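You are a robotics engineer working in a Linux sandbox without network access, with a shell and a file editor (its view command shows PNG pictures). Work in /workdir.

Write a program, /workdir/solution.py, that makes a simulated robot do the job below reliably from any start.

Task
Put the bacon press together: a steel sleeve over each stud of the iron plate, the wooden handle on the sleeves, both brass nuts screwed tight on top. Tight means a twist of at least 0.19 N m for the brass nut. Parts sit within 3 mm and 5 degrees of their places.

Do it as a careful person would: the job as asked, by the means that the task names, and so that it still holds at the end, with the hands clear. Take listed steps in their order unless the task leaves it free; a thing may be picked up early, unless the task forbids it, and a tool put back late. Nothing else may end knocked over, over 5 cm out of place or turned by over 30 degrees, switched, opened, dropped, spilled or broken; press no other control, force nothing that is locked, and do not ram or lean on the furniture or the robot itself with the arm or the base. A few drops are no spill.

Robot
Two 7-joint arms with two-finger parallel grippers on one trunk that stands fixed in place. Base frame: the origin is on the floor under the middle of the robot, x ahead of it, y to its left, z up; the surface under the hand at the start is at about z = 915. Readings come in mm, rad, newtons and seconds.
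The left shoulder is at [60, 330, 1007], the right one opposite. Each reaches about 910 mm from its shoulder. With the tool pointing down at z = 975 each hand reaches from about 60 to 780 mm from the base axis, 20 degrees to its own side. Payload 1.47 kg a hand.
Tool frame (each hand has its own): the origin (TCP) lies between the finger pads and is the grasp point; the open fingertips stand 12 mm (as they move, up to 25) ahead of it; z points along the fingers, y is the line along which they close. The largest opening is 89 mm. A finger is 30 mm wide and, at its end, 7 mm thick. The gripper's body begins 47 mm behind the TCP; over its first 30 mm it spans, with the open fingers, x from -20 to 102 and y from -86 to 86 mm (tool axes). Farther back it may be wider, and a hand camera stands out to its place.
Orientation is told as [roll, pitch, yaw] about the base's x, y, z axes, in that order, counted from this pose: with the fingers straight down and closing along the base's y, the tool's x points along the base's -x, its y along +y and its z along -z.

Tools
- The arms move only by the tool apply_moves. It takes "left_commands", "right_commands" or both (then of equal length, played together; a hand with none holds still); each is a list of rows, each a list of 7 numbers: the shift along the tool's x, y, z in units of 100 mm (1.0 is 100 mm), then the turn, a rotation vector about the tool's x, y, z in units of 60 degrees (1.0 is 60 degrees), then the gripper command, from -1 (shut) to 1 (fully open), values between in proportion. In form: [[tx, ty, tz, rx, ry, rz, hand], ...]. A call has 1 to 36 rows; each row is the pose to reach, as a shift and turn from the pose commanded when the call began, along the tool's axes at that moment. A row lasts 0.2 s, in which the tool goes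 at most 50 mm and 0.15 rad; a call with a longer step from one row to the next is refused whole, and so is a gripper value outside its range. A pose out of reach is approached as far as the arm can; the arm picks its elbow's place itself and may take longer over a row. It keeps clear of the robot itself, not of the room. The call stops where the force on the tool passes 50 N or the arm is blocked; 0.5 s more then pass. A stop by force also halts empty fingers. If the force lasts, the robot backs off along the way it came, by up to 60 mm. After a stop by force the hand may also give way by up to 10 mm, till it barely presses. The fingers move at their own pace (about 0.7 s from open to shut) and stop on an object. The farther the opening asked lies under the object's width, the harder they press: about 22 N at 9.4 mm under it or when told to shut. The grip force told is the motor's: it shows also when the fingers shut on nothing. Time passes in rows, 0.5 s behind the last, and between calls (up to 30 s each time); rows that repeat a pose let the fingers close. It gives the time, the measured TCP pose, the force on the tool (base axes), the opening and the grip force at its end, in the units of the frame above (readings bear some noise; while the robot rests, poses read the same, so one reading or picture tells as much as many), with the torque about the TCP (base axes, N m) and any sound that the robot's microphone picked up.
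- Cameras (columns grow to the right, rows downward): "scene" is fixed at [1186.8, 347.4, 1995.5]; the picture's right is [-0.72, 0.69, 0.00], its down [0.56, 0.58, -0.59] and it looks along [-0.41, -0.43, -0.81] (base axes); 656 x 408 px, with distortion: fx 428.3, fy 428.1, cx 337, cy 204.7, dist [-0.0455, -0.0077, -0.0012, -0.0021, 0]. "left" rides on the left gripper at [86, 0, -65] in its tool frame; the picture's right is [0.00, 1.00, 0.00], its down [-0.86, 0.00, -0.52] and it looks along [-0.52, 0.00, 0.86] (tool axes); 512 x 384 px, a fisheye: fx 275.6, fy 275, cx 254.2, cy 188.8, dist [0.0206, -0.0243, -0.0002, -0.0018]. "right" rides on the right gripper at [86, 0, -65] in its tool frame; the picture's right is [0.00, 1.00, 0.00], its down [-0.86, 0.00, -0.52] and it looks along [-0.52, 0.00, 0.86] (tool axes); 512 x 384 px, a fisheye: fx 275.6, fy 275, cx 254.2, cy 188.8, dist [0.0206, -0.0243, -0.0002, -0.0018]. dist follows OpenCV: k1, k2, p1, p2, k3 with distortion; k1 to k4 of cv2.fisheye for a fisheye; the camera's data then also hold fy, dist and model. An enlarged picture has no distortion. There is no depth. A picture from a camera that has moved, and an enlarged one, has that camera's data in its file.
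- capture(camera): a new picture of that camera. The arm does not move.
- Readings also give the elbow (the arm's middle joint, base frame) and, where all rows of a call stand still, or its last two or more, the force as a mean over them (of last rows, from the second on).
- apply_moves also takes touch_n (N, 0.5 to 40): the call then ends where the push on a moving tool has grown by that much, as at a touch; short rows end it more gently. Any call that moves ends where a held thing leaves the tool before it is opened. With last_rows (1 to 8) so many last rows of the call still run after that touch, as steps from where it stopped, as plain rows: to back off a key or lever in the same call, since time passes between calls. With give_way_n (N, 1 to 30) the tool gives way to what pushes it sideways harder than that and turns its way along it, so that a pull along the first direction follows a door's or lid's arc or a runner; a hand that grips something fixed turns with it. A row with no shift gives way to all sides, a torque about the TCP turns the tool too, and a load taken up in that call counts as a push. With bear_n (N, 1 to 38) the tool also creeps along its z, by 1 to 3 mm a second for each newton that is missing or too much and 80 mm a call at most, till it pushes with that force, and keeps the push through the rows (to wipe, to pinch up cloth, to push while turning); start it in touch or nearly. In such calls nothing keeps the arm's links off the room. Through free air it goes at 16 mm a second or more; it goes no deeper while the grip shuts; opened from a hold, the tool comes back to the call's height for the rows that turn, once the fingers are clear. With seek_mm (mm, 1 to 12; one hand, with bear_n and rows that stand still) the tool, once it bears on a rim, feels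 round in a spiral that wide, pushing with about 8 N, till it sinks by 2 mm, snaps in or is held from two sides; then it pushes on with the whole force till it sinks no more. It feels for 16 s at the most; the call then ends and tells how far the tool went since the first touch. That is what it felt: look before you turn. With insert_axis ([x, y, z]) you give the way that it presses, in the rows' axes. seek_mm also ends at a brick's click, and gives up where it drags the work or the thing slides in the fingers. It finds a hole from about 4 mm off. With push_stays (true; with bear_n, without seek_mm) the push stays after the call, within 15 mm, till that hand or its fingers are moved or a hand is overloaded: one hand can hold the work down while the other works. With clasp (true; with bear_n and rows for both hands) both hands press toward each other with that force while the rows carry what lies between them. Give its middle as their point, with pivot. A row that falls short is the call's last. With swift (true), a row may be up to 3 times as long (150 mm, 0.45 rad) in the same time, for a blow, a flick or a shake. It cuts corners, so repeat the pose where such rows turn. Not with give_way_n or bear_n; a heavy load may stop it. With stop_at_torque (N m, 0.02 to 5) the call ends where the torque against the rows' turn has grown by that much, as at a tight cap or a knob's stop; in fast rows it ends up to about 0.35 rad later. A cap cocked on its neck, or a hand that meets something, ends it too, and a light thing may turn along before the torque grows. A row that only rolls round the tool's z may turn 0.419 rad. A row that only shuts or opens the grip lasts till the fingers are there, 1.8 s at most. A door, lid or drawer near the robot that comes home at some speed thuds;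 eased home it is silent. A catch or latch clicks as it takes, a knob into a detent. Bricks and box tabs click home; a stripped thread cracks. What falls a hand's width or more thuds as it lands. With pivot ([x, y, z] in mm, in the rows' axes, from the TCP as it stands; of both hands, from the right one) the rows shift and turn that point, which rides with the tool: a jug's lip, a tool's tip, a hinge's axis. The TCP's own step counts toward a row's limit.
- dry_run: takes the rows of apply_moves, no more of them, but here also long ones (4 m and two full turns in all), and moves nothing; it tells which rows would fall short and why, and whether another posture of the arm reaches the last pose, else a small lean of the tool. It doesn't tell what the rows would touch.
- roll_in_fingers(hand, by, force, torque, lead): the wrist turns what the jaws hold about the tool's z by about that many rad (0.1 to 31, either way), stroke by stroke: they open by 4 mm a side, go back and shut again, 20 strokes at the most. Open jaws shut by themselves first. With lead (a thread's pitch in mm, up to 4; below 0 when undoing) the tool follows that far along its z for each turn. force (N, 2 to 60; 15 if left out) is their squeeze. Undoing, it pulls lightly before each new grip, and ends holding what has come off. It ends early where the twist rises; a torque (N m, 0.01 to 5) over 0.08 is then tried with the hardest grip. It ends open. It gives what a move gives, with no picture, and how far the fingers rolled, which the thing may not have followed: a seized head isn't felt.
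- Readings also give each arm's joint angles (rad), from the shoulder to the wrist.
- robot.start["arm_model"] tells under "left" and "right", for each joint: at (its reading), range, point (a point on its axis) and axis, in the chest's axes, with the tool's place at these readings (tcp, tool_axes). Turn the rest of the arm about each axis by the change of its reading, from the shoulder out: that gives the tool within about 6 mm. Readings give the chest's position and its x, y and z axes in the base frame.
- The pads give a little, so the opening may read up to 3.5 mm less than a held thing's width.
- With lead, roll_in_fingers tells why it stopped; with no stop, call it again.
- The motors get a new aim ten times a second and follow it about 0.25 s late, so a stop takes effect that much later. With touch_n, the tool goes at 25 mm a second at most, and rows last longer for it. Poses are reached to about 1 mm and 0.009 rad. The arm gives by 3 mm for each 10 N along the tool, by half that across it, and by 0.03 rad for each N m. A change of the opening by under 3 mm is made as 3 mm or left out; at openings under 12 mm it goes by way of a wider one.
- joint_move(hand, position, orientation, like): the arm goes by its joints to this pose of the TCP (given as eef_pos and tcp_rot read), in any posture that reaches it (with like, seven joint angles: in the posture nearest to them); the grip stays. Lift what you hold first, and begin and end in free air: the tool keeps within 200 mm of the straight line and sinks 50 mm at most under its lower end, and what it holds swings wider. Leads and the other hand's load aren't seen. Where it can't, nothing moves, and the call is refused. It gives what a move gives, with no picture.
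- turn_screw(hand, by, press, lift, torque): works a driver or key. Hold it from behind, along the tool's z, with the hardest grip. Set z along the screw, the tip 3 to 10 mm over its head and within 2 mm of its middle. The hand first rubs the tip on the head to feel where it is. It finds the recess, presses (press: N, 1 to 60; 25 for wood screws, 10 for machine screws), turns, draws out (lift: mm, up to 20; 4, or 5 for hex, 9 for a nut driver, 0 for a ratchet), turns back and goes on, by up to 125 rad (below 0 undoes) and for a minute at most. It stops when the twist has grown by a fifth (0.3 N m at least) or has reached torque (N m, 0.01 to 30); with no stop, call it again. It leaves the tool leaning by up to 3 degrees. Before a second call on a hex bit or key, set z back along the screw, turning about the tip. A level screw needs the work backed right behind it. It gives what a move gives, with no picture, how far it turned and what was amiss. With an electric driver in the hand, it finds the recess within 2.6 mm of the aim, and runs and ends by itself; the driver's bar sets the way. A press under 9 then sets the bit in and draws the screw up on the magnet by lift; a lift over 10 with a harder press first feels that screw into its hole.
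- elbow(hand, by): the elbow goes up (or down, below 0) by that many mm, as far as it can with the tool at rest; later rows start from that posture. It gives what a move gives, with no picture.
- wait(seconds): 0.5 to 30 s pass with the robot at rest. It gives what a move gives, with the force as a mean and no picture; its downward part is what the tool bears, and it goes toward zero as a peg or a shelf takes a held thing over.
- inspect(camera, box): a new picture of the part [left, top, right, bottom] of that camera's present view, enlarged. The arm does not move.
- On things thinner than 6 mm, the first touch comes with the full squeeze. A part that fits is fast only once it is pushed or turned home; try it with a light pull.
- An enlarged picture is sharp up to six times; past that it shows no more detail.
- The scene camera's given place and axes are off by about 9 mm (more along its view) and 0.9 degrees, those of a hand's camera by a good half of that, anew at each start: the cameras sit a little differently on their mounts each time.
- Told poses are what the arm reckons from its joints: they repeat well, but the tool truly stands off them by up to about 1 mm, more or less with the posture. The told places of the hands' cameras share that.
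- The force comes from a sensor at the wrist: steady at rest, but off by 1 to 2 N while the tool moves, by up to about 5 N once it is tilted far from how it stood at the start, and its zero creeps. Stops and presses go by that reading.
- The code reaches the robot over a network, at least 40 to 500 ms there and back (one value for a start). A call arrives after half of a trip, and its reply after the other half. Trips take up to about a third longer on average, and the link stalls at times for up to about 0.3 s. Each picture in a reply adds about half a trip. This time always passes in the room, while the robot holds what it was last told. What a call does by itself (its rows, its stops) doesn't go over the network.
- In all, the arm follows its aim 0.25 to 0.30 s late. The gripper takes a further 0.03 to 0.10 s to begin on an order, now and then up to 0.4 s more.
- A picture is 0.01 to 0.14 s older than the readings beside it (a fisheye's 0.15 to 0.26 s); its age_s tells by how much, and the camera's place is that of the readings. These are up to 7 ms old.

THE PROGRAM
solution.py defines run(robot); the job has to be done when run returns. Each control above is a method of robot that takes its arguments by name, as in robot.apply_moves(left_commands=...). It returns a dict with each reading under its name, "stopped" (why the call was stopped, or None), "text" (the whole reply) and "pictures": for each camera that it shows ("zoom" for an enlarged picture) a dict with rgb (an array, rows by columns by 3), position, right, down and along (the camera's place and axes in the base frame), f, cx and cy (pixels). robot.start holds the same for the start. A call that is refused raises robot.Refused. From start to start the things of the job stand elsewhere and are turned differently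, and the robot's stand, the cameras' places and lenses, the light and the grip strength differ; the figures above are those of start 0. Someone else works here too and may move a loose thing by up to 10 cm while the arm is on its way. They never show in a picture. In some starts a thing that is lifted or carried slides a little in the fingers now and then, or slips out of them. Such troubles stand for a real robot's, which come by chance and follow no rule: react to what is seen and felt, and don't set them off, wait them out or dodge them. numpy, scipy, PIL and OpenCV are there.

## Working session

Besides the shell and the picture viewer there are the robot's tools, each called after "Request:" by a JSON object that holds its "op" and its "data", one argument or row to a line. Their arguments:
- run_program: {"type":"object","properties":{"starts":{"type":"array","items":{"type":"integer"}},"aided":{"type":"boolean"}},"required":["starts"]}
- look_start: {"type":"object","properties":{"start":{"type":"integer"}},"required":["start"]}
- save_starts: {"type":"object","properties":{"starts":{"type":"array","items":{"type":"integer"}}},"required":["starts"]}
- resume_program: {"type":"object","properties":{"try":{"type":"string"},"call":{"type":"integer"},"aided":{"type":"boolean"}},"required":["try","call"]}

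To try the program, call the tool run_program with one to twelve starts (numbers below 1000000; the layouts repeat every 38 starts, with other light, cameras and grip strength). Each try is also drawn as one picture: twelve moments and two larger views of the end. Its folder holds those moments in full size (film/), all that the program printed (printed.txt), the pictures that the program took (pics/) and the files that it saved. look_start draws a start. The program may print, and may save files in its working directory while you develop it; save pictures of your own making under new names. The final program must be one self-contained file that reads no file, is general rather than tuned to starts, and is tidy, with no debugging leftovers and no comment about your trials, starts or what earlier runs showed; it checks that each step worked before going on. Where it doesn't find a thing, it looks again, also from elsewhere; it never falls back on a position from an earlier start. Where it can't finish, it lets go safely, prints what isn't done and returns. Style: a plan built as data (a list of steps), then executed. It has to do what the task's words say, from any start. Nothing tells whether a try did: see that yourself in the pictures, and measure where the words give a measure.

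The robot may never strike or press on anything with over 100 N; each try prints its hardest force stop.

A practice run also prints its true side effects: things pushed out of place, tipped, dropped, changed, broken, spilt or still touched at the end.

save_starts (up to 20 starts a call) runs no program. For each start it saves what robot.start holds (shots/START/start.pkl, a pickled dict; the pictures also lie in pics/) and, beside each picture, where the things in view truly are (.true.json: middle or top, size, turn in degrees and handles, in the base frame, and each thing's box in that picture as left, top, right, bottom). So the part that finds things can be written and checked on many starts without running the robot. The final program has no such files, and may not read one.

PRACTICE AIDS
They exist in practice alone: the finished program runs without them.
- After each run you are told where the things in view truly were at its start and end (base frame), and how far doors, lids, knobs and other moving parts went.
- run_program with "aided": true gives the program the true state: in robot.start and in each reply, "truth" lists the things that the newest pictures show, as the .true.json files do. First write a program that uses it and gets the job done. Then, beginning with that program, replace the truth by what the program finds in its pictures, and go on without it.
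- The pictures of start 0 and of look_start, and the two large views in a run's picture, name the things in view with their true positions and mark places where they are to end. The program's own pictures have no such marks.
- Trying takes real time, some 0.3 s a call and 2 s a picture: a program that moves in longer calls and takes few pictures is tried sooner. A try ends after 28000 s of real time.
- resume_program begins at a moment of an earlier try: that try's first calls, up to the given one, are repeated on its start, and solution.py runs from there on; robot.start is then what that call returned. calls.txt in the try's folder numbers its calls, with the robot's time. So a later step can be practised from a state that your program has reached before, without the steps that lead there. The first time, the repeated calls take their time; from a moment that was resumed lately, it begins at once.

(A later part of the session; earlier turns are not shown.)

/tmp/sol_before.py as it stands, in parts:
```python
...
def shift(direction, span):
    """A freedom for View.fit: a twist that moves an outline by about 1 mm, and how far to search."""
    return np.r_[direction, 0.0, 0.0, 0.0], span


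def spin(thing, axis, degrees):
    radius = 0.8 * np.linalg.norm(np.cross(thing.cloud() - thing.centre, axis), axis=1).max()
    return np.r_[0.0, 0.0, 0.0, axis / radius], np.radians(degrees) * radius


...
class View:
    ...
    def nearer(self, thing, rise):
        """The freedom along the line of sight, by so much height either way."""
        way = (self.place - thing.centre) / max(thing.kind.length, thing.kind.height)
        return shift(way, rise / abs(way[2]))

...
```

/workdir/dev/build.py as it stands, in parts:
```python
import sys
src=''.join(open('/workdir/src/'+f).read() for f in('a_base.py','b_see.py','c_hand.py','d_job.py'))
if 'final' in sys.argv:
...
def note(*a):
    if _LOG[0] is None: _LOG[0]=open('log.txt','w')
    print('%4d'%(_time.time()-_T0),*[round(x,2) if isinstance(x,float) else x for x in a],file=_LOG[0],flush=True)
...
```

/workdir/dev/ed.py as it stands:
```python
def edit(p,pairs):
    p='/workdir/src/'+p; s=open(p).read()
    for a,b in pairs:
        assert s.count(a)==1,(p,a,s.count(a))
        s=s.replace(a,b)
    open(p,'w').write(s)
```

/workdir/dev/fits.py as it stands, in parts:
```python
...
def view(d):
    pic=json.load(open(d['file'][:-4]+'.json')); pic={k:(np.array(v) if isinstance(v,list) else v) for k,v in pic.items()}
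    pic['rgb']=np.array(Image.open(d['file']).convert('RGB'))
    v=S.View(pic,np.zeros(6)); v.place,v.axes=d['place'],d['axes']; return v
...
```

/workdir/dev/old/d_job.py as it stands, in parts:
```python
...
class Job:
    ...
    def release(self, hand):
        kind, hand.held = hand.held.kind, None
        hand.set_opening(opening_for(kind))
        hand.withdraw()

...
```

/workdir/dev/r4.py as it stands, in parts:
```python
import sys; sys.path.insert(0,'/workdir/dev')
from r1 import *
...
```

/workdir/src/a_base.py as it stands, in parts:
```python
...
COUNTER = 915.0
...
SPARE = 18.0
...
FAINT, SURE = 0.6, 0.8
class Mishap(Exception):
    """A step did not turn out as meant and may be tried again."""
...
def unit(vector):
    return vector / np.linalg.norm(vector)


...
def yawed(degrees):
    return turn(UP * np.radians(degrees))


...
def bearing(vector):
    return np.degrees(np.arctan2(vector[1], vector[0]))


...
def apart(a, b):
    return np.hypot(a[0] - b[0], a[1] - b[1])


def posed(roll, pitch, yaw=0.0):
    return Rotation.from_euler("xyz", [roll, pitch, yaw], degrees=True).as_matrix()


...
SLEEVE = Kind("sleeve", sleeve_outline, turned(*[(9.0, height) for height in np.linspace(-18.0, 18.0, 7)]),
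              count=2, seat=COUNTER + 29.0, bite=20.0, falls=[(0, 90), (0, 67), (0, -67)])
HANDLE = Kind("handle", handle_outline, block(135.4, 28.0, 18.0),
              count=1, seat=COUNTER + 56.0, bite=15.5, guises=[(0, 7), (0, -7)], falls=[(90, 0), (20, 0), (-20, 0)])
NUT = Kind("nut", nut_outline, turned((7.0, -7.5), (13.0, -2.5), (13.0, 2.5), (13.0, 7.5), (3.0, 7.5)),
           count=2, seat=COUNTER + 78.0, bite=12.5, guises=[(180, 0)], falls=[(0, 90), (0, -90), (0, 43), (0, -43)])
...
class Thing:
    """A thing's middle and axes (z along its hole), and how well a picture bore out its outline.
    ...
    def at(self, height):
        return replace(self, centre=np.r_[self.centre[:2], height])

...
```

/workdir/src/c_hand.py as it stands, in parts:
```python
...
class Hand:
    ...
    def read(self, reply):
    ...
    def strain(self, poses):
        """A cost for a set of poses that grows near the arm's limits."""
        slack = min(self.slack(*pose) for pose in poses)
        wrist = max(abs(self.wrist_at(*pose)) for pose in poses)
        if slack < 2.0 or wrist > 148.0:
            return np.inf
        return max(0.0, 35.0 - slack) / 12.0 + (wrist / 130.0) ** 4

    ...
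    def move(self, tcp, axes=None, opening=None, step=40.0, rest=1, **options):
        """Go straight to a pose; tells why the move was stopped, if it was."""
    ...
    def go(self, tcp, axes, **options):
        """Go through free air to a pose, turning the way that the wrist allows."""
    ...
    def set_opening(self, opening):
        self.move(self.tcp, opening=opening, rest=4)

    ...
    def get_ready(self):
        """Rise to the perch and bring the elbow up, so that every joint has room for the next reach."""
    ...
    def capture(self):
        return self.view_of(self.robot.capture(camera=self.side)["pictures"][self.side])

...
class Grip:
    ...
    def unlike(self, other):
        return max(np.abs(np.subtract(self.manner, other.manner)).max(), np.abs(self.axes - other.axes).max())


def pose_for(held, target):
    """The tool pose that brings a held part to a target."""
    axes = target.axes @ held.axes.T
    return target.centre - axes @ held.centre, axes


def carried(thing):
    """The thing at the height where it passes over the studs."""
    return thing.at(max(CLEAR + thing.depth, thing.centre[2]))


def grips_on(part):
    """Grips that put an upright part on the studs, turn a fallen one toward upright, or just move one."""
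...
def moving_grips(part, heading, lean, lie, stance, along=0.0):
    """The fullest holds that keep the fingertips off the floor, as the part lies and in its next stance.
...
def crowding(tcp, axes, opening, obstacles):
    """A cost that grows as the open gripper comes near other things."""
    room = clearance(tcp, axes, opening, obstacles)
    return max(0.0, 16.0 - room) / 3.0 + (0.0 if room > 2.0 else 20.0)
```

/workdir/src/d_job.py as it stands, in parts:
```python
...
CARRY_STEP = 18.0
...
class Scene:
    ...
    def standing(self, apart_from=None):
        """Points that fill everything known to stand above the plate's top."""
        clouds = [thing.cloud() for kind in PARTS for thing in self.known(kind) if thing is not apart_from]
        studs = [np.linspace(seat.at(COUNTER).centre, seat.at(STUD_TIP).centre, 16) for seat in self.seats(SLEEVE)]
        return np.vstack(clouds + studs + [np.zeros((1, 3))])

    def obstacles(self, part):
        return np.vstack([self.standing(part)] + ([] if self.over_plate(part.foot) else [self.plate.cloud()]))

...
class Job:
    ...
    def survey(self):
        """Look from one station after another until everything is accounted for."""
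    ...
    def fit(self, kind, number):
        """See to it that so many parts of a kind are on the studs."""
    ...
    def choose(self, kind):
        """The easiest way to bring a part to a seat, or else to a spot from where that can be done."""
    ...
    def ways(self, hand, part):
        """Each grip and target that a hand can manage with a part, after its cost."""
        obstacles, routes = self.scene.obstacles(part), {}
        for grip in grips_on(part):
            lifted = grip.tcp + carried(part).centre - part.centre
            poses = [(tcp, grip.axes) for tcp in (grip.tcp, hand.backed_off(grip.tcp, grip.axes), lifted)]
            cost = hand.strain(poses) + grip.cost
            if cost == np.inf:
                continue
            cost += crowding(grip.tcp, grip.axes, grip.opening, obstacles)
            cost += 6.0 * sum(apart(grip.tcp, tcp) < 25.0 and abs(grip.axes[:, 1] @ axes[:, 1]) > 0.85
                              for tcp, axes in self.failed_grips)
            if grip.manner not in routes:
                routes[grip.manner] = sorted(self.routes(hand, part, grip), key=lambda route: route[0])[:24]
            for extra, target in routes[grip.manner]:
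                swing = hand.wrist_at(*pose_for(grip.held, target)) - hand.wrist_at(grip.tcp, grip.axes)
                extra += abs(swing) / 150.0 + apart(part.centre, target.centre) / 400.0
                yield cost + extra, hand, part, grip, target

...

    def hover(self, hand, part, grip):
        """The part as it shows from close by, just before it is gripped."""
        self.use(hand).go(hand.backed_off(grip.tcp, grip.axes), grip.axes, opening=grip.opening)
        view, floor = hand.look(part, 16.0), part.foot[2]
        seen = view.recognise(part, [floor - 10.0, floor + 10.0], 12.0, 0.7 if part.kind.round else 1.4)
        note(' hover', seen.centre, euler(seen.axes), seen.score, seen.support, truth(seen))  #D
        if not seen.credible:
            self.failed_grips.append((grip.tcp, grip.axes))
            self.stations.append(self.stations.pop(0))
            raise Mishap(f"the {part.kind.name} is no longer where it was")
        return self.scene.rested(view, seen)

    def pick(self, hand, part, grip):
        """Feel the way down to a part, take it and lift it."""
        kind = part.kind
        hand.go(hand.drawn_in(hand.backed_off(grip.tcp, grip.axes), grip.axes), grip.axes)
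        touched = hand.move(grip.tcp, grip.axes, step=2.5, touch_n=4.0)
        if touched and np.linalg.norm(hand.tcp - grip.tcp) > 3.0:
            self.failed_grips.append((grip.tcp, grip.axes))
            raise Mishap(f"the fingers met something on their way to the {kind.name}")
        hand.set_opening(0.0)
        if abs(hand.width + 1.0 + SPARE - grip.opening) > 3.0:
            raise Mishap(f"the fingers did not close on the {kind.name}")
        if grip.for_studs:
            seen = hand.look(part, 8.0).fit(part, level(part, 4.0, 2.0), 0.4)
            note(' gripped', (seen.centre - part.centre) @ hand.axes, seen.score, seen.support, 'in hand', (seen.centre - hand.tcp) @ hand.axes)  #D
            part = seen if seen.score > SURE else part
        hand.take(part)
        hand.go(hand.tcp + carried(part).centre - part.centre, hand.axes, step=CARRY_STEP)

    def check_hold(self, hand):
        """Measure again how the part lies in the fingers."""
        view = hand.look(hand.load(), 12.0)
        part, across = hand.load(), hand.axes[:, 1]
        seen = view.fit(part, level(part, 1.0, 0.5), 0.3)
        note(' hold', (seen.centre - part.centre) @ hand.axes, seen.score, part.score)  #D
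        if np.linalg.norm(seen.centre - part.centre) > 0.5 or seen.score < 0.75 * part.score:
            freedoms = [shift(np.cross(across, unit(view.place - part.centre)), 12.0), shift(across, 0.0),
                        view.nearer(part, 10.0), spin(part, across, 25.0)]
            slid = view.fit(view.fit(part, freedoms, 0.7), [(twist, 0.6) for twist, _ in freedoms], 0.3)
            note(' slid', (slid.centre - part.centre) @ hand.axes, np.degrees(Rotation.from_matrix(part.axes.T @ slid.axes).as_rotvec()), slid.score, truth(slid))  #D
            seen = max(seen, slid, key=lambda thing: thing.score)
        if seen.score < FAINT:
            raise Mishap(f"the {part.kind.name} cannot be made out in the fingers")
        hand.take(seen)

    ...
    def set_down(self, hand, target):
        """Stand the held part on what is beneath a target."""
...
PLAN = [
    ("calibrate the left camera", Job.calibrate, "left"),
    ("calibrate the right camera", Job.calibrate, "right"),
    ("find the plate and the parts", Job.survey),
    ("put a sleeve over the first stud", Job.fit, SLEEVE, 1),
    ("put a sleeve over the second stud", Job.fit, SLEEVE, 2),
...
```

```bash
cd /workdir; cat > /tmp/e6.py <<'EOF'
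import sys,re; sys.path.insert(0,'/workdir/dev')
from ed import edit
s=open('/workdir/src/d_job.py').read()
i=s.index("        if np.linalg.norm(seen.centre - part.centre) > 0.5 or"); j=s.index("        if seen.score < FAINT:\n            raise Mishap(f\"the {part.kind.name} cannot be made")
s=s[:i]+'''        freedoms = [shift(np.cross(across, unit(view.place - part.centre)), 12.0), shift(across, 0.0),
                    view.nearer(part, 10.0), spin(part, across, 25.0)]
        slid = view.fit(view.fit(part, freedoms, 0.7), [(twist, 0.6) for twist, _ in freedoms], 0.3)
        if slid.score > seen.score + 0.1:
            note(' slid', (slid.centre - part.centre) @ hand.axes, np.degrees(Rotation.from_matrix(part.axes.T @ slid.axes).as_rotvec()), slid.score)  #D
            seen = slid
'''+s[j:]
open('/workdir/src/d_job.py','w').write(s)
edit('d_job.py',[
('''        touched = hand.move(grip.tcp, grip.axes, step=2.5, touch_n=4.0)
        if touched and np.linalg.norm(hand.tcp - grip.tcp) > 3.0:
            self.failed_grips.append((grip.tcp, grip.axes))
            raise Mishap(f"the fingers met something on their way to the {kind.name}")
        hand.set_opening(0.0)
        if abs(hand.width + 1.0 + SPARE - grip.opening) > 3.0:
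            raise Mishap(f"the fingers did not close on the {kind.name}")
''','''        if hand.move(grip.tcp, grip.axes, step=2.5, touch_n=4.0) and np.linalg.norm(hand.tcp - grip.tcp) > 3.0:
            raise self.failed(grip, f"the fingers met something on their way to the {kind.name}")
        hand.set_opening(0.0)
        if abs(hand.width + 1.0 + SPARE - grip.opening) > 3.0:
            raise self.failed(grip, f"the fingers did not close on the {kind.name}")
'''),
('''            self.failed_grips.append((grip.tcp, grip.axes))
            self.stations.append(self.stations.pop(0))
            raise Mishap(f"the {part.kind.name} is no longer where it was")
''','''            raise self.failed(grip, f"the {part.kind.name} is no longer where it was")
'''),
('''    def hover(self, hand, part, grip):''','''    def failed(self, grip, reason):
        """The mishap of a grip that came to nothing; the next try looks from elsewhere and grips otherwise."""
        self.failed_grips.append(grip)
        self.stations.append(self.stations.pop(0))
        return Mishap(reason)

    def hover(self, hand, part, grip):'''),
('''sum(apart(grip.tcp, tcp) < 25.0 and abs(grip.axes[:, 1] @ axes[:, 1]) > 0.85
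                              for tcp, axes in self.failed_grips)''','''sum(apart(grip.tcp, other.tcp) < 20.0 and abs(grip.axes[:, 1] @ other.axes[:, 1]) > 0.85
                              for other in self.failed_grips)'''),
])
EOF
python /tmp/e6.py; grep -n " hover\|gripped" runs/025_start7/log.txt | cut -c1-160; cat > dev/pose.py <<'EOF'
# sabotage: after the survey put parts in odd stances, then fit only those
_fit0=Job.fit
def _drop(job,kind,swing=0.0,roll=0.0,height=0.0,place=None,yaw=None,rounds=None):
    job.survey()
    part=[t for t in job.scene.loose if t.kind is kind][0]
    best=None
    for hand in job.hands.values():
        for heading in (np.arange(0,360,15.) if part.plumb else bearing(part.axes[:,2 if kind.round else 0])+np.array([0,180.])):
            ax=yawed(heading).T@part.axes; pitch=np.degrees(np.arctan2(ax[0,2],ax[2,2])) if kind.round else 0.0
            if swing and abs(pitch)>20 and pitch*swing<0: continue
            for g in moving_grips(part,heading,-14.0 if swing else 0.0,(0,pitch),(0.0,pitch+swing)):
                spots=[Thing(kind,np.r_[place,0],g.stance)] if place is not None else job.scene.spots(kind,g.stance)[:3]
                for sp in spots:
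                    for y in ([yaw,yaw+180] if yaw is not None else np.arange(0,360,30.)):
                        t=replace(sp,axes=yawed(y)@posed(roll,0)@g.stance); t=t.at(COUNTER+t.depth+height)
                        c=hand.strain([(g.tcp,g.axes),pose_for(g.held,t),pose_for(g.held,carried(t))])+g.cost+crowding(g.tcp,g.axes,g.opening,job.scene.obstacles(part))+crowding(*pose_for(g.held,t),g.opening,job.scene.standing(part))
                        if best is None or c<best[0]: best=(c,hand,g,t,heading,pitch)
    c,hand,g,t,heading,pitch=best
    note('SABOTAGE',kind.name,swing,roll,'cost',c,t.centre)
    seen=job.hover(hand,part,g)
    g=replace(g,tcp=g.tcp+seen.centre-part.centre)
    job.refuge=replace(seen,axes=g.axes@g.held.axes)
    job.pick(hand,job.refuge,g)
    if height>12:
        hand.go(*pose_for(hand.held,carried(t)),step=CARRY_STEP); hand.go(*pose_for(hand.held,t),step=8.0); hand.release()
    else: job.set_down(hand,t.at(COUNTER+t.depth))
    hand.get_ready(); hand.capture(); note('SABOTAGE now',[(t['name'][-6:],t['centre'],t['tilt']) for t in _TRUTH if kind.name in t['name']])
    job.stale=True; job.refuge=None
def _odd_nut(job):
    _drop(job,NUT,swing=78.0)
_choose=Job.choose
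def _only_fallen(job,kind):
    job.survey()
    for _ in range(6):
        odd=[t for t in job.scene.loose if t.kind is kind and not t.upright]
        if not odd: return
        keep=job.scene.loose; job.scene.loose=odd
        hand,part,planned,target=job.choose(kind); job.scene.loose=keep
        part=job.hover(hand,part,planned); grip=min(grips_on(part),key=planned.unlike)
        note('unlike',grip.unlike(planned))
        job.refuge=replace(part,axes=grip.axes@grip.held.axes); job.pick(hand,job.refuge,grip); job.set_down(hand,target)
        hand.get_ready(); hand.capture(); note('RESULT',[(t['name'][-6:],t['centre'],t['tilt']) for t in _TRUTH if kind.name in t['name']])
        job.survey()
def _tumble_nut(job):
    _drop(job,NUT,swing=78.0)
def _invert_nut(job):
    job.survey(); 
    _s=Job.survey
    def sv(j):
        _s(j); j.scene.loose.sort(key=lambda t:t.upright)
    Job.survey=sv
    try: _drop(job,NUT,swing=78.0)
    finally: Job.survey=_s
TRIES=3
PLAN[2:]=[('nut on rim',_tumble_nut),('nut over',_invert_nut),('right the nut',_only_fallen,NUT),
 ('handle on side',lambda j:_drop(j,HANDLE,roll=62.0,height=30.0)),('right the handle',_only_fallen,HANDLE),
 ('sleeve down',lambda j:_drop(j,SLEEVE,swing=78.0)),('right the sleeve',_only_fallen,SLEEVE)]
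EOF
python dev/build.py dev/pose.py; python -c "import solution"
```

```text
74: 695  hover [ 379.99 -127.33  933.13] 1.83 1.24 ('TRUE', array([ 0.99, -0.33,  0.13]), 0, -98.0)
78: 712  gripped [ 0.54 -0.03 -0.  ] 1.53 0.84 in hand [ 0.15 -0.23 24.23]
101: 795  hover [514.54 242.58 933.11] 1.97 1.28 ('TRUE', array([-1.46,  0.58,  0.11]), 0, 15.0)
105: 805  gripped [-0.27 -0.13  0.  ] 1.48 0.84 in hand [-0.08  0.19 23.29]
128: 903  hover [517.99 219.08 931.99] 2.2 1.6 ('TRUE', array([-2.01,  1.08, -1.01]), 0, 58.0)
132: 913  gripped [0.19 0.13 0.11] 1.37 0.67 in hand [-4.9   0.12 24.18]
155: 971  hover [531.2  139.62 921.54] 2.17 1.84 ('TRUE', array([-1.8 ,  2.62, -2.46]), 0, -81.0)
159: 983  gripped [ 1.63  0.19 -0.01] 1.09 0.25 in hand [ 1.92  0.64 18.91]
186:1049  hover [ 356.99 -184.16  920.16] 2.27 1.7 ('TRUE', array([-2.01,  1.84, -1.84]), 0, -100.0)
190:1060  gripped [-0.32  0.91  0.01] 1.81 1.31 in hand [-0.39  0.08 19.99]
215:1117  hover [379.17 101.96 923.02] 1.64 1.11 ('TRUE', array([ 1.17, -1.04,  1.02]), 0, -71.0)
219:1128  gripped [ 0.48 -0.92 -0.  ] 2.02 1.65 in hand [ 0.3  -0.16 20.68]
```

Request:
{"op": "run_program", "data": {
  "starts": [13,14,19,24],
  "aided": true
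}}

```text
start 13: the program ran to its end; ended at 1254 s after 635 calls; force stops 0; side effects: press nut on the floor; picture: runs/027_start13/film.png
truly, at the start (base frame, mm): cast iron press plate middle [527.0, -44.0, 954.0], turned -88.0 degrees; steel sleeve middle [491.0, 266.0, 933.0], turned 167.0 degrees; steel sleeve middle [623.0, 64.0, 933.0], turned -61.0 degrees; wooden press handle middle [495.0, 129.0, 924.0], turned -99.0 degrees; brass nut middle [568.0, 101.0, 922.0], turned -169.0 degrees; brass nut middle [627.0, -201.0, 922.0], turned -57.0 degrees
truly, at the end (base frame, mm): cast iron press plate middle [527.0, -44.0, 954.0], turned -88.0 degrees; steel sleeve middle [504.0, 252.0, 923.0], turned -154.0 degrees; steel sleeve middle [623.0, 64.0, 933.0], turned -61.0 degrees; wooden press handle middle [400.0, -213.0, 924.0], turned 177.0 degrees; brass nut middle [-472.0, 448.0, 13.0], turned -18.0 degrees; brass nut middle [627.0, -201.0, 922.0], turned -57.0 degrees
right the nut: the nut slipped out of the right hand
sleeve down: the sleeve slipped out of the left hand
sleeve down: the left arm fell short of a pose
sleeve down: the left arm fell short of a pose
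Not done: sleeve down; right the sleeve

start 14: the program ran to its end; ended at 1062 s after 463 calls; force stops 0; side effects: none; picture: runs/027_start14/film.png
truly, at the start (base frame, mm): cast iron press plate middle [604.0, -63.0, 954.0], turned -101.0 degrees; steel sleeve middle [445.0, -62.0, 933.0], turned 49.0 degrees; steel sleeve middle [503.0, -21.0, 933.0], turned 70.0 degrees; wooden press handle middle [512.0, 148.0, 924.0], turned -99.0 degrees; brass nut middle [652.0, 109.0, 922.0], turned -55.0 degrees; brass nut middle [615.0, -209.0, 922.0], turned -172.0 degrees
truly, at the end (base frame, mm): cast iron press plate middle [604.0, -63.0, 954.0], turned -101.0 degrees; steel sleeve middle [445.0, -62.0, 933.0], turned 49.0 degrees; steel sleeve middle [457.0, 1.0, 933.0], turned 157.0 degrees; wooden press handle middle [541.0, -365.0, 924.0], turned 164.0 degrees; brass nut middle [398.0, 60.0, 922.0], turned 148.0 degrees; brass nut middle [615.0, -209.0, 922.0], turned -172.0 degrees
The press is assembled and both nuts are tight.

start 19: the program ran to its end; ended at 1014 s after 414 calls; force stops 0; side effects: none; picture: runs/027_start19/film.png
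truly, at the start (base frame, mm): cast iron press plate middle [545.0, -149.0, 954.0], turned -96.0 degrees; steel sleeve middle [585.0, 7.0, 933.0], turned -63.0 degrees; steel sleeve middle [592.0, 147.0, 933.0], turned 135.0 degrees; wooden press handle middle [438.0, 42.0, 924.0], turned -61.0 degrees; brass nut middle [539.0, -283.0, 922.0], turned -171.0 degrees; brass nut middle [444.0, -382.0, 922.0], turned 177.0 degrees
truly, at the end (base frame, mm): cast iron press plate middle [545.0, -149.0, 954.0], turned -96.0 degrees; steel sleeve middle [459.0, 57.0, 933.0], turned 157.0 degrees; steel sleeve middle [592.0, 147.0, 933.0], turned 135.0 degrees; wooden press handle middle [428.0, -464.0, 924.0], turned -5.0 degrees; brass nut middle [539.0, -283.0, 922.0], turned -171.0 degrees; brass nut middle [339.0, 29.0, 922.0], turned 46.0 degrees
The press is assembled and both nuts are tight.

start 24: the program ran to its end; ended at 1717 s after 626 calls; force stops 0; side effects: none; picture: runs/027_start24/film.png
truly, at the start (base frame, mm): cast iron press plate middle [645.0, -103.0, 954.0], turned -99.0 degrees; steel sleeve middle [671.0, 65.0, 933.0], turned 166.0 degrees; steel sleeve middle [429.0, -89.0, 933.0], turned 12.0 degrees; wooden press handle middle [558.0, 133.0, 924.0], turned -75.0 degrees; brass nut middle [687.0, -236.0, 922.0], turned -45.0 degrees; brass nut middle [532.0, -216.0, 922.0], turned 107.0 degrees
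truly, at the end (base frame, mm): cast iron press plate middle [645.0, -103.0, 954.0], turned -99.0 degrees; steel sleeve middle [671.0, 65.0, 933.0], turned 166.0 degrees; steel sleeve middle [427.0, -58.0, 933.0], turned 82.0 degrees; wooden press handle middle [476.0, -253.0, 924.0], turned -41.0 degrees; brass nut middle [687.0, -236.0, 922.0], turned -45.0 degrees; brass nut middle [427.0, 2.0, 922.0], turned -165.0 degrees
The press is assembled and both nuts are tight.
```

```bash
cd /workdir; for s in 13 14; do echo; echo START $s; grep -v " mv \|ready\|  plate\|specks\|survey\|found handle\|calibrated" runs/027_start$s/log.txt | grep -v "found sleeve\|found nut.*\[ *0 *0 *0\]" | cut -c1-230 | sed -n '3,200p'; done
```

```text
START 13
 255 == nut on rim
 366 SABOTAGE nut 78.0 0.0 cost 2.69 [400.    30.   928.24]
 382  hover [567.83 102.57 921.93] [0 0 0] 2.12 1.54 ('TRUE', array([-0.17,  1.57, -0.07]), 0, -169.0)
 429  set down [ 0.37 -0.35  0.75]
 454 SABOTAGE now [('ss nut', [401.0, 28.0, 928.0], 90), ('ss nut', [627.0, -201.0, 922.0], 0)]
 454 == nut over
 481   found nut [401.84  28.84 922.84] 1.92 1.19 [-151   90    0] ('TRUE', array([ 0.84,  0.84, -5.16]), 90, -120.0)
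 587   found nut [401.92  29.04 923.28] 2.01 1.34 [-150   90    0] ('TRUE', array([ 0.92,  1.04, -4.72]), 90, -120.0)
 670 SABOTAGE nut 78.0 0.0 cost 7.59 [370.   -60.   925.04]
 690  hover [400.78  30.23 927.94] [-149   90    0] 1.23 0.6 ('TRUE', array([-0.22,  2.23, -0.06]), 90, -120.0)
 740  set down [0.8  0.4  4.59]
 762 SABOTAGE now [('ss nut', [373.0, -65.0, 922.0], 180), ('ss nut', [627.0, -201.0, 922.0], 0)]
 762 == right the nut
 788   found nut [374.25 -66.11 916.44] 1.34 0.64 [180   0   0] ('TRUE', array([ 1.25, -1.11, -5.56]), 180, -106.0)
 868 choose nut cost 18.4 right [372.97 -61.43 922.5 ] tool [   0  -14 -120] held [-2.   0.  24.5] open 44 -> [400.     0.   929.28] [180 -78  60] tool [   0   64 -120]
 893  hover [374.63 -65.54 922.53] [180   0   0] 1.7 0.9 ('TRUE', array([ 1.63, -0.54,  0.53]), 180, -106.0)
 893 unlike 0.0
 913 HEARD heard: thud
 913 PRINT right the nut: the nut slipped out of the right hand
 917 HEARD heard: thud
 951   seat nut [532.87  -3.99 987.22] 0.2 -0.08 ('TRUE', array([-94.13, 197.01,  65.22]), 0, -57.0)
 953   seat nut [530.09 -86.89 993.21] 0.21 -0.12 ('TRUE', array([-96.91, 114.11,  71.21]), 0, -57.0)
 996   seat nut [531.71  14.68 981.34] 0.1 -0.06 ('TRUE', array([-95.29, 215.68,  59.34]), 0, -57.0)
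 998   seat nut [530.74 -80.33 991.22] 0.18 -0.12 ('TRUE', array([-96.26, 120.67,  69.22]), 0, -57.0)
1024   seat nut [519.04  -2.4  994.66] 0.16 -0.09 ('TRUE', array([-107.96,  198.6 ,   72.66]), 0, -57.0)
1026   seat nut [525.64 -90.01 992.92] 0.09 -0.04 ('TRUE', array([-101.36,  110.99,   70.92]), 0, -57.0)
1057   seat nut [530.03   8.94 986.46] 0.22 -0.06 ('TRUE', array([-96.97, 209.94,  64.46]), 0, -57.0)
1083   seat nut [525.62   1.94 984.49] 0.52 -0.06 ('TRUE', array([-101.38,  202.94,   62.49]), 0, -57.0)
1150 == handle on side
1183   seat nut [528.06  -2.33 992.33] 0.21 -0.09 ('TRUE', array([-98.94, 198.67,  70.33]), 0, -57.0)
1185   seat nut [542.41 -91.95 982.48] 0.19 -0.06 ('TRUE', array([-84.59, 109.05,  60.48]), 0, -57.0)
1228   seat nut [521.25   5.12 993.94] 0.12 -0.04 ('TRUE', array([-105.75,  206.12,   71.94]), 0, -57.0)
1230   seat nut [527.89 -82.93 994.33] 0.19 -0.12 ('TRUE', array([-99.11, 118.07,  72.33]), 0, -57.0)
1253   seat nut [524.26   4.02 987.81] 0.16 -0.08 ('TRUE', array([-102.74,  205.02,   65.81]), 0, -57.0)
1255   seat nut [525.61 -89.37 994.22] 0.09 -0.05 ('TRUE', array([-101.39,  111.63,   72.22]), 0, -57.0)
1283   seat nut [532.49  11.74 981.37] 0.22 -0.02 ('TRUE', array([-94.51, 212.74,  59.37]), 0, -57.0)
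1303   seat nut [525.15   0.49 987.76] 0.52 -0.03 ('TRUE', array([-101.85,  201.49,   65.76]), 0, -57.0)
1365 SABOTAGE handle 0.0 62.0 cost 0.46 [ 400.   -210.    961.59]
1379  hover [496.84 127.67 924.12] [ 0  0 81] 2.2 1.8 ('TRUE', array([ 1.84, -1.33,  0.12]), 0, -99.0)
1432 SABOTAGE now [('handle', [400.0, -213.0, 924.0], 0)]
1432 == right the handle
1634 == sleeve down
1851 SABOTAGE sleeve 78.0 0.0 cost 1.58 [400.    30.   927.55]
1878  hover [491.37 268.17 932.76] [0 0 0] 2.43 1.86 ('TRUE', array([ 0.37,  2.17, -0.24]), 0, 167.0)
1898 PRINT sleeve down: the sleeve slipped out of the left hand
1938   seat sleeve [516.32   3.34 952.47] 0.2 -0.13 ('TRUE', array([-106.68,  -60.66,   19.47]), 0, -61.0)
1940   seat sleeve [515.94 -84.53 953.39] 0.26 -0.23 ('TRUE', array([-107.06, -148.53,   20.39]), 0, -61.0)
2151 SABOTAGE sleeve 78.0 0.0 cost 1.63 [400.     0.   927.55]
2183 PRINT sleeve down: the left arm fell short of a pose
2219   seat sleeve [529.87   8.01 945.53] 0.22 -0.07 ('TRUE', array([-93.13, -55.99,  12.53]), 0, -61.0)
2221   seat sleeve [524.6  -71.88 955.05] 0.26 -0.14 ('TRUE', array([ -98.4 , -135.88,   22.05]), 0, -61.0)
2288   seat sleeve [514.01  -1.75 952.66] 0.25 -0.1 ('TRUE', array([-108.99,  -65.75,   19.66]), 0, -61.0)
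2290   seat sleeve [528.11 -83.24 946.68] 0.25 -0.09 ('TRUE', array([ -94.89, -147.24,   13.68]), 0, -61.0)
2346   seat sleeve [519.62   3.05 945.38] 0.29 -0.08 ('TRUE', array([-103.38,  -60.95,   12.38]), 0, -61.0)
2348   seat sleeve [534.65 -83.44 941.56] 0.39 -0.11 ('TRUE', array([ -88.35, -147.44,    8.56]), 0, -61.0)
2480 SABOTAGE sleeve 78.0 0.0 cost 1.63 [400.     0.   927.55]
2504 PRINT sleeve down: the left arm fell short of a pose
2516 == take the hands clear
2516 PRINT Not done: sleeve down; right the sleeve
2516 cpu 221.89

START 14
 212 == nut on rim
 323 SABOTAGE nut 78.0 0.0 cost 2.83 [430.     0.   928.24]
 344  hover [652.55 110.28 921.73] [0 0 0] 2.08 1.58 ('TRUE', array([ 0.55,  1.28, -0.27]), 0, -55.0)
 393  set down [ 0.56 -0.02  0.71]
 418 SABOTAGE now [('ss nut', [427.0, 0.0, 928.0], 90), ('ss nut', [615.0, -209.0, 922.0], 0)]
 418 == nut over
 446   found nut [430.    -2.92 919.95] 1.94 1.29 [-118   90    0] ('TRUE', array([ 3.  , -2.92, -8.05]), 90, -151.0)
 554   found nut [429.95  -2.57 920.03] 1.98 1.36 [-119   90    0] ('TRUE', array([ 2.95, -2.57, -7.97]), 90, -151.0)
 635 SABOTAGE nut 78.0 0.0 cost 4.39 [400.    60.   925.04]
 656  hover [427.21   1.37 927.62] [-119   90    0] 1.51 0.8 ('TRUE', array([ 0.21,  1.37, -0.38]), 90, -151.0)
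 705  set down [ 0.21 -0.05  0.17]
 730 SABOTAGE now [('ss nut', [399.0, 58.0, 922.0], 180), ('ss nut', [615.0, -209.0, 922.0], 0)]
 730 == right the nut
 803   found nut [398.6   58.28 922.24] 1.46 0.82 [180   0   0] ('TRUE', array([-0.4 ,  0.28,  0.24]), 180, -85.0)
 834 choose nut cost 17.8 left [398.53  58.09 922.5 ] tool [  0 -14 120] held [-2.   0.  24.5] open 44 -> [430.     0.   929.28] [180 -78 -60] tool [  0  64 120]
 854  hover [399.61  58.95 923.33] [180   0   0] 1.39 0.74 ('TRUE', array([0.61, 0.95, 1.33]), 180, -85.0)
 854 unlike 0.0
 903  set down [ 0.72 -0.21 -0.19]
 928 RESULT [('ss nut', [428.0, 0.0, 928.0], 90), ('ss nut', [615.0, -209.0, 922.0], 0)]
 952   seat nut [628.87 -24.52 981.15] 0.13 -0.09 ('TRUE', array([ 13.87, 184.48,  59.15]), 0, -172.0)
 955   seat nut [591.3  -99.23 997.77] 0.09 -0.07 ('TRUE', array([-23.7 , 109.77,  75.77]), 0, -172.0)
 964   found nut [429.68  -1.12 922.38] 1.4 0.72 [118 -90   0] ('TRUE', array([ 1.68, -1.12, -5.62]), 90, -150.0)
1017   seat nut [ 604.52  -18.65 1002.56] 0.21 -0.12 ('TRUE', array([176.52, -18.65,  74.56]), 90, -150.0)
1047   seat nut [608.37 -22.82 994.09] 0.24 -0.1 ('TRUE', array([180.37, -22.82,  66.09]), 90, -150.0)
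1049   seat nut [ 594.28 -105.61  996.67] 0.13 -0.19 ('TRUE', array([-20.72, 103.39,  74.67]), 0, -172.0)
1052 choose nut cost 13.7 left [427.5    2.25 928.  ] tool [  0 -14 118] held [-10.    0.   20.5] open 44 -> [400.    60.   923.79] [  0 -12 120] tool [  0  64 120]
1068  hover [428.25   1.05 928.46] [120 -90   0] 2.01 1.52 ('TRUE', array([0.25, 1.05, 0.46]), 90, -150.0)
1068 unlike 0.03
1120  set down [ 0.28 -0.31 -0.22]
1150 RESULT [('ss nut', [398.0, 60.0, 922.0], 0), ('ss nut', [615.0, -209.0, 922.0], 0)]
1172   seat nut [622.12 -21.41 986.84] 0.16 -0.07 ('TRUE', array([  7.12, 187.59,  64.84]), 0, -172.0)
1174   seat nut [ 611.87 -113.7   981.3 ] 0.09 -0.07 ('TRUE', array([-3.13, 95.3 , 59.3 ]), 0, -172.0)
1216   seat nut [ 607.17  -28.78 1003.81] 0.28 -0.06 ('TRUE', array([ -7.83, 180.22,  81.81]), 0, -172.0)
1243   seat nut [610.44 -18.7  992.02] 0.21 -0.09 ('TRUE', array([ -4.56, 190.3 ,  70.02]), 0, -172.0)
1245   seat nut [ 599.7  -120.9   984.68] 0.14 -0.18 ('TRUE', array([-15.3 ,  88.1 ,  62.68]), 0, -172.0)
1247 == handle on side
1275   seat nut [629.82 -25.34 981.02] 0.14 -0.11 ('TRUE', array([ 14.82, 183.66,  59.02]), 0, -172.0)
1277   seat nut [ 604.41 -111.79  986.53] 0.09 -0.04 ('TRUE', array([-10.59,  97.21,  64.53]), 0, -172.0)
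1315   seat nut [609.74 -19.86 997.71] 0.21 -0.12 ('TRUE', array([ -5.26, 189.14,  75.71]), 0, -172.0)
1336   seat nut [614.6  -31.44 982.48] 0.21 -0.06 ('TRUE', array([ -0.4 , 177.56,  60.48]), 0, -172.0)
1338   seat nut [ 588.6  -112.67  993.71] 0.24 -0.1 ('TRUE', array([-26.4 ,  96.33,  71.71]), 0, -172.0)
1341 SABOTAGE handle 0.0 62.0 cost 0.46 [ 550.   -360.    961.59]
1366  hover [512.3  146.54 923.37] [ 0  0 81] 2.18 1.76 ('TRUE', array([ 0.3 , -1.46, -0.63]), 0, -99.0)
1426 SABOTAGE now [('handle', [541.0, -365.0, 924.0], 0)]
1426 == right the handle
1520 == sleeve down
1618 SABOTAGE sleeve 78.0 0.0 cost 1.59 [400.   -30.   927.55]
1647  hover [503.72 -21.71 933.06] [0 0 0] 2.08 1.45 ('TRUE', array([ 0.72, -0.71,  0.06]), 0, 70.0)
1697  set down [-0.02  0.11  0.26]
1718 SABOTAGE now [('sleeve', [445.0, -62.0, 933.0], 0), ('sleeve', [403.0, -31.0, 923.0], 90)]
1718 == right the sleeve
1823 choose sleeve cost 13.2 right [403.92 -27.8  924.  ] tool [  0 -14 178] held [-1.   0.  22.5] open 36 -> [460.     0.   934.48] [  0 -12 180] tool [  0  64 180]
1854  hover [403.99 -31.57 923.84] [ 2 90  0] 1.8 1.13 ('TRUE', array([ 0.99, -0.57,  0.84]), 90, 88.0)
1854 unlike 0.0
1902  set down [ 0.37 -0.03  0.23]
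1918 RESULT [('sleeve', [445.0, -62.0, 933.0], 0), ('sleeve', [457.0, 1.0, 933.0], 180)]
1950   seat sleeve [622.42 -14.02 939.88] 0.31 -0.09 ('TRUE', array([165.42, -15.02,   6.88]), 180, 157.0)
1952   seat sleeve [ 608.69 -109.35  935.91] 0.34 -0.26 ('TRUE', array([163.69, -47.35,   2.91]), 0, 49.0)
2024 == take the hands clear
2037 PRINT The press is assembled and both nuts are tight.
2037 cpu 150.43
```

```bash
cd /workdir; for s in 19 24; do echo; echo START $s; grep "==\|SABOT\|RESULT\|choose\|hover\|set down\|PRINT\|HEARD" runs/027_start$s/log.txt | cut -c1-200; done; sed -n '/ 893  hover/,/ 917 HEARD/p' runs/027_start13/log.txt | cut -c1-260;  sed -n '/1878  hover/,/1898 PRINT/p;/2151 SAB/,/2183 PRINT/p' runs/027_start13/log.txt | cut -c1-260; ls runs/027_start13/film
```

```text
START 19
   0 == calibrate the left camera
  95 == calibrate the right camera
 233 == nut on rim
 395 SABOTAGE nut 78.0 0.0 cost 2.69 [400.   -30.   928.24]
 423  hover [ 443.46 -381.28  921.64] [0 0 0] 2.21 1.48 ('TRUE', array([-0.54,  0.72, -0.36]), 0, 177.0)
 477  set down [ 0.09 -0.48 -0.29]
 502 SABOTAGE now [('ss nut', [539.0, -283.0, 922.0], 0), ('ss nut', [397.0, -31.0, 928.0], 90)]
 502 == nut over
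 816 SABOTAGE nut 78.0 0.0 cost 3.22 [340.    30.   925.04]
 843  hover [397.58 -30.94 927.05] [ 30 -90   0] 1.67 0.94 ('TRUE', array([ 0.58,  0.06, -0.95]), 90, -60.0)
 892  set down [0.55 0.56 0.49]
 918 SABOTAGE now [('ss nut', [539.0, -283.0, 922.0], 0), ('ss nut', [339.0, 29.0, 922.0], 180)]
 918 == right the nut
1069 == handle on side
1231 SABOTAGE handle 0.0 62.0 cost 0.51 [ 430.   -450.    961.59]
1245  hover [436.87  40.9  922.15] [  0   0 119] 2.19 1.84 ('TRUE', array([-1.13, -1.1 , -1.85]), 0, -61.0)
1302 SABOTAGE now [('handle', [428.0, -464.0, 924.0], 0)]
1302 == right the handle
1440 == sleeve down
1608 SABOTAGE sleeve 78.0 0.0 cost 1.62 [430.     0.   927.55]
1629  hover [584.32   5.11 933.27] [0 0 0] 2.08 1.48 ('TRUE', array([-0.68, -1.89,  0.27]), 0, -63.0)
1668  set down [ 0.43  0.44 -0.13]
1682 SABOTAGE now [('sleeve', [428.0, 4.0, 923.0], 90), ('sleeve', [592.0, 147.0, 933.0], 0)]
1682 == right the sleeve
1879 choose sleeve cost 13.7 right [426.94   3.1  924.35] tool [  0 -14 -91] held [ 1.   0.  21.5] open 36 -> [460.    60.   934.57] [  0 -13 -90] tool [  0  64 -90]
1905  hover [429.32   4.18 921.81] [180  89 -90] 1.67 0.92 ('TRUE', array([ 1.32,  0.18, -1.19]), 90, 180.0)
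1945  set down [0.13 0.45 1.17]
1959 RESULT [('sleeve', [459.0, 57.0, 933.0], 0), ('sleeve', [592.0, 147.0, 933.0], 0)]
2128 == take the hands clear
2142 PRINT The press is assembled and both nuts are tight.

START 24
   0 == calibrate the left camera
 152 == calibrate the right camera
 311 == nut on rim
 545 SABOTAGE nut 78.0 0.0 cost 2.7 [430.     0.   928.24]
 566  hover [ 531.05 -215.16  922.79] [0 0 0] 2.61 2.06 ('TRUE', array([-0.95,  0.84,  0.79]), 0, 107.0)
 621  set down [ 0.55 -0.29 -1.06]
 645 SABOTAGE now [('ss nut', [687.0, -236.0, 922.0], 0), ('ss nut', [427.0, -1.0, 928.0], 90)]
 645 == nut over
1120 SABOTAGE nut 78.0 0.0 cost 3.23 [490.     0.   925.04]
1147  hover [427.84  -2.51 926.53] [  1 -90   0] 1.27 0.66 ('TRUE', array([ 0.84, -1.51, -1.47]), 90, 90.0)
1198  set down [0.26 0.57 0.47]
1216 SABOTAGE now [('ss nut', [687.0, -236.0, 922.0], 0), ('ss nut', [490.0, 2.0, 922.0], 180)]
1216 == right the nut
1456 choose nut cost 19.2 left [489.41   3.27 922.5 ] tool [  0 -14 180] held [-2.   0.  24.5] open 44 -> [460.    60.   929.28] [180 -78   0] tool [  0  64 180]
1484  hover [490.51  -0.13 922.38] [180   0   0] 1.38 0.61 ('TRUE', array([ 0.51, -2.13,  0.38]), 180, -15.0)
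1537  set down [ 0.68  0.47 -1.  ]
1557 RESULT [('ss nut', [687.0, -236.0, 922.0], 0), ('ss nut', [458.0, 61.0, 928.0], 90)]
1787 choose nut cost 12.4 left [457.47  60.68 928.  ] tool [   0  -14 -179] held [-10.    0.   20.5] open 44 -> [430.     0.   923.79] [  0 -12 180] tool [  0  64 180]
1818  hover [458.36  59.16 927.03] [ 0 90  0] 1.77 1.34 ('TRUE', array([ 0.36, -1.84, -0.97]), 90, -90.0)
1864  set down [-0.25  0.51  0.04]
1887 RESULT [('ss nut', [687.0, -236.0, 922.0], 0), ('ss nut', [427.0, 2.0, 922.0], 0)]
2130 == handle on side
2384 SABOTAGE handle 0.0 62.0 cost 0.48 [ 490.   -240.    961.59]
2408  hover [558.78 131.09 922.66] [  0   0 105] 2.01 1.67 ('TRUE', array([ 0.78, -1.91, -1.34]), 0, -75.0)
2462 SABOTAGE now [('handle', [476.0, -253.0, 924.0], 0)]
2462 == right the handle
2663 == sleeve down
2947 SABOTAGE sleeve 78.0 0.0 cost 1.58 [460.    60.   927.55]
2974  hover [430.29 -90.32 933.12] [0 0 0] 2.11 1.39 ('TRUE', array([ 1.29, -1.32,  0.12]), 0, 12.0)
3023  set down [-0.16  0.24 -0.3 ]
3053 SABOTAGE now [('sleeve', [671.0, 65.0, 933.0], 0), ('sleeve', [463.0, 57.0, 923.0], 90)]
3053 == right the sleeve
3296 choose sleeve cost 13.9 left [462.38  57.85 924.  ] tool [  0 -14 153] held [-1.   0.  22.5] open 36 -> [430.   -60.   934.48] [  0 -12 150] tool [  0  64 150]
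3321  hover [463.39  55.55 923.02] [-153   90    0] 1.49 0.89 ('TRUE', array([ 0.39, -1.45,  0.02]), 90, 63.0)
3369  set down [-0.01 -0.43  0.99]
3389 RESULT [('sleeve', [671.0, 65.0, 933.0], 0), ('sleeve', [427.0, -58.0, 933.0], 180)]
3679 == take the hands clear
3692 PRINT The press is assembled and both nuts are tight.
 893  hover [374.63 -65.54 922.53] [180   0   0] 1.7 0.9 ('TRUE', array([ 1.63, -0.54,  0.53]), 180, -106.0)
 893 unlike 0.0
 895    mv r 2 {} [ 390.12  -38.97 1039.1 ] w 44.0 0.0 F [0.6 0.2 0.2] T [-0.01  0.09 -0.03] J [ 0.47  0.07  0.3   1.72 -0.09  1.59 -0.26] None
 905    mv r 36 {'touch_n': 4.0} [378.62 -58.47 946.2 ] w 44.0 0.0 F [ 0.4 -0.1  0.3] T [ 0.03  0.05 -0.03] J [ 0.46  0.04  0.29  2.03 -0.09  1.31 -0.26] None
 909    mv r 5 {} [378.62 -58.47 946.2 ] w 25.1 27.8 F [ 0.3 -0.1  0.2] T [ 0.02  0.03 -0.03] J [ 0.46  0.04  0.29  2.03 -0.09  1.31 -0.26] None
 913 HEARD heard: thud
 913    mv r 7 {} [ 378.42  -59.57 1036.9 ] w 0.0 23.0 F [ 0.3 -0.1  0.5] T [ 0.04  0.03 -0.02] J [ 0.45 -0.01  0.29  1.82 -0.07  1.57 -0.29] stopped in row 7 (right hand): the held thing left the tool; the commanded pose is now the measured one
 913 PRINT right the nut: the nut slipped out of the right hand
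 917 HEARD heard: thud
1878  hover [491.37 268.17 932.76] [0 0 0] 2.43 1.86 ('TRUE', array([ 0.37,  2.17, -0.24]), 0, 167.0)
1880    mv l 2 {} [ 521.91  259.5  1038.6 ] w 35.9 0.1 F [0.1 0.1 0.7] T [-0.02 -0.02  0.01] J [ 0.21  0.18 -0.05  1.58 -0.01  1.62 -0.1 ] None
1892    mv l 36 {'touch_n': 4.0} [501.61 266.2  953.8 ] w 35.9 0.1 F [-0.2  0.2  1. ] T [-0.04 -0.06  0.02] J [ 0.21  0.13 -0.05  1.89 -0.02  1.36 -0.09] None
1895    mv l 5 {} [501.51 266.2  953.8 ] w 18.1 27.7 F [-0.3  0.2  1.1] T [-0.03 -0.06  0.02] J [ 0.21  0.13 -0.05  1.89 -0.02  1.36 -0.09] None
1898    mv l 7 {} [ 501.51  266.   1019.9 ] w 0.0 22.7 F [-0.4 -0.2  1.1] T [ 0.02 -0.09  0.  ] J [ 0.2   0.1  -0.04  1.74 -0.02  1.54 -0.09] stopped in row 5 (left hand): the held thing left the tool; the commanded pose is now the measured one
1898 PRINT sleeve down: the sleeve slipped out of the left hand
2151 SABOTAGE sleeve 78.0 0.0 cost 1.63 [400.     0.   927.55]
2160    mv r 7 {} [ 389.82 -189.37 1170.8 ] w 0.0 22.6 F [-0.1  0.2 -0.3] T [-0.03 -0.01  0.  ] J [ 0.49 -0.34 -0.06  1.8  -0.02  1.69 -2.19] None
2165    ready [ 390.52 -190.57 1170.  ] [ 0.37 -0.34  0.02  1.8   0.01  1.69 -1.18]
2170    mv r 8 {} [ 250.82 -421.07 1169.4 ] w 0.0 22.7 F [-0.4  0.6 -0.1] T [-0.07 -0.05  0.  ] J [ 0.26 -0.88 -0.3   2.08 -0.25  1.91 -1.59] None
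2174    mv l 8 {} [ 390.71  189.2  1170.2 ] w 0.0 22.2 F [-0.9  0.6  0.2] T [-0.08 -0.13  0.  ] J [ 0.38 -0.33  0.02  1.79  0.01  1.69 -1.17] None
2176    ready [ 389.11  191.3  1169.9 ] [ 0.38 -0.34  0.01  1.8   0.01  1.69 -1.18]
2181    mv l 9 {} [ 617.81   38.3  1038.9 ] w 35.9 0.0 F [-0.5  0.   0.6] T [-0.03 -0.1  -0.02] J [ 0.56  0.97  0.07  0.35 -0.27  1.94 -1.05] None
2183    mv l 2 {} [ 617.51   38.5  1040.2 ] w 35.9 0.0 F [-0.6 -0.4  1.2] T [ 0.02 -0.08 -0.01] J [ 0.56  0.96  0.07  0.36 -0.27  1.94 -1.05] None
2183 PRINT sleeve down: the left arm fell short of a pose
00_0s.png
01_39s.png
02_90s.png
03_131s.png
04_192s.png
05_301s.png
06_420s.png
07_645s.png
08_758s.png
09_887s.png
10_1098s.png
11_1254s.png
```

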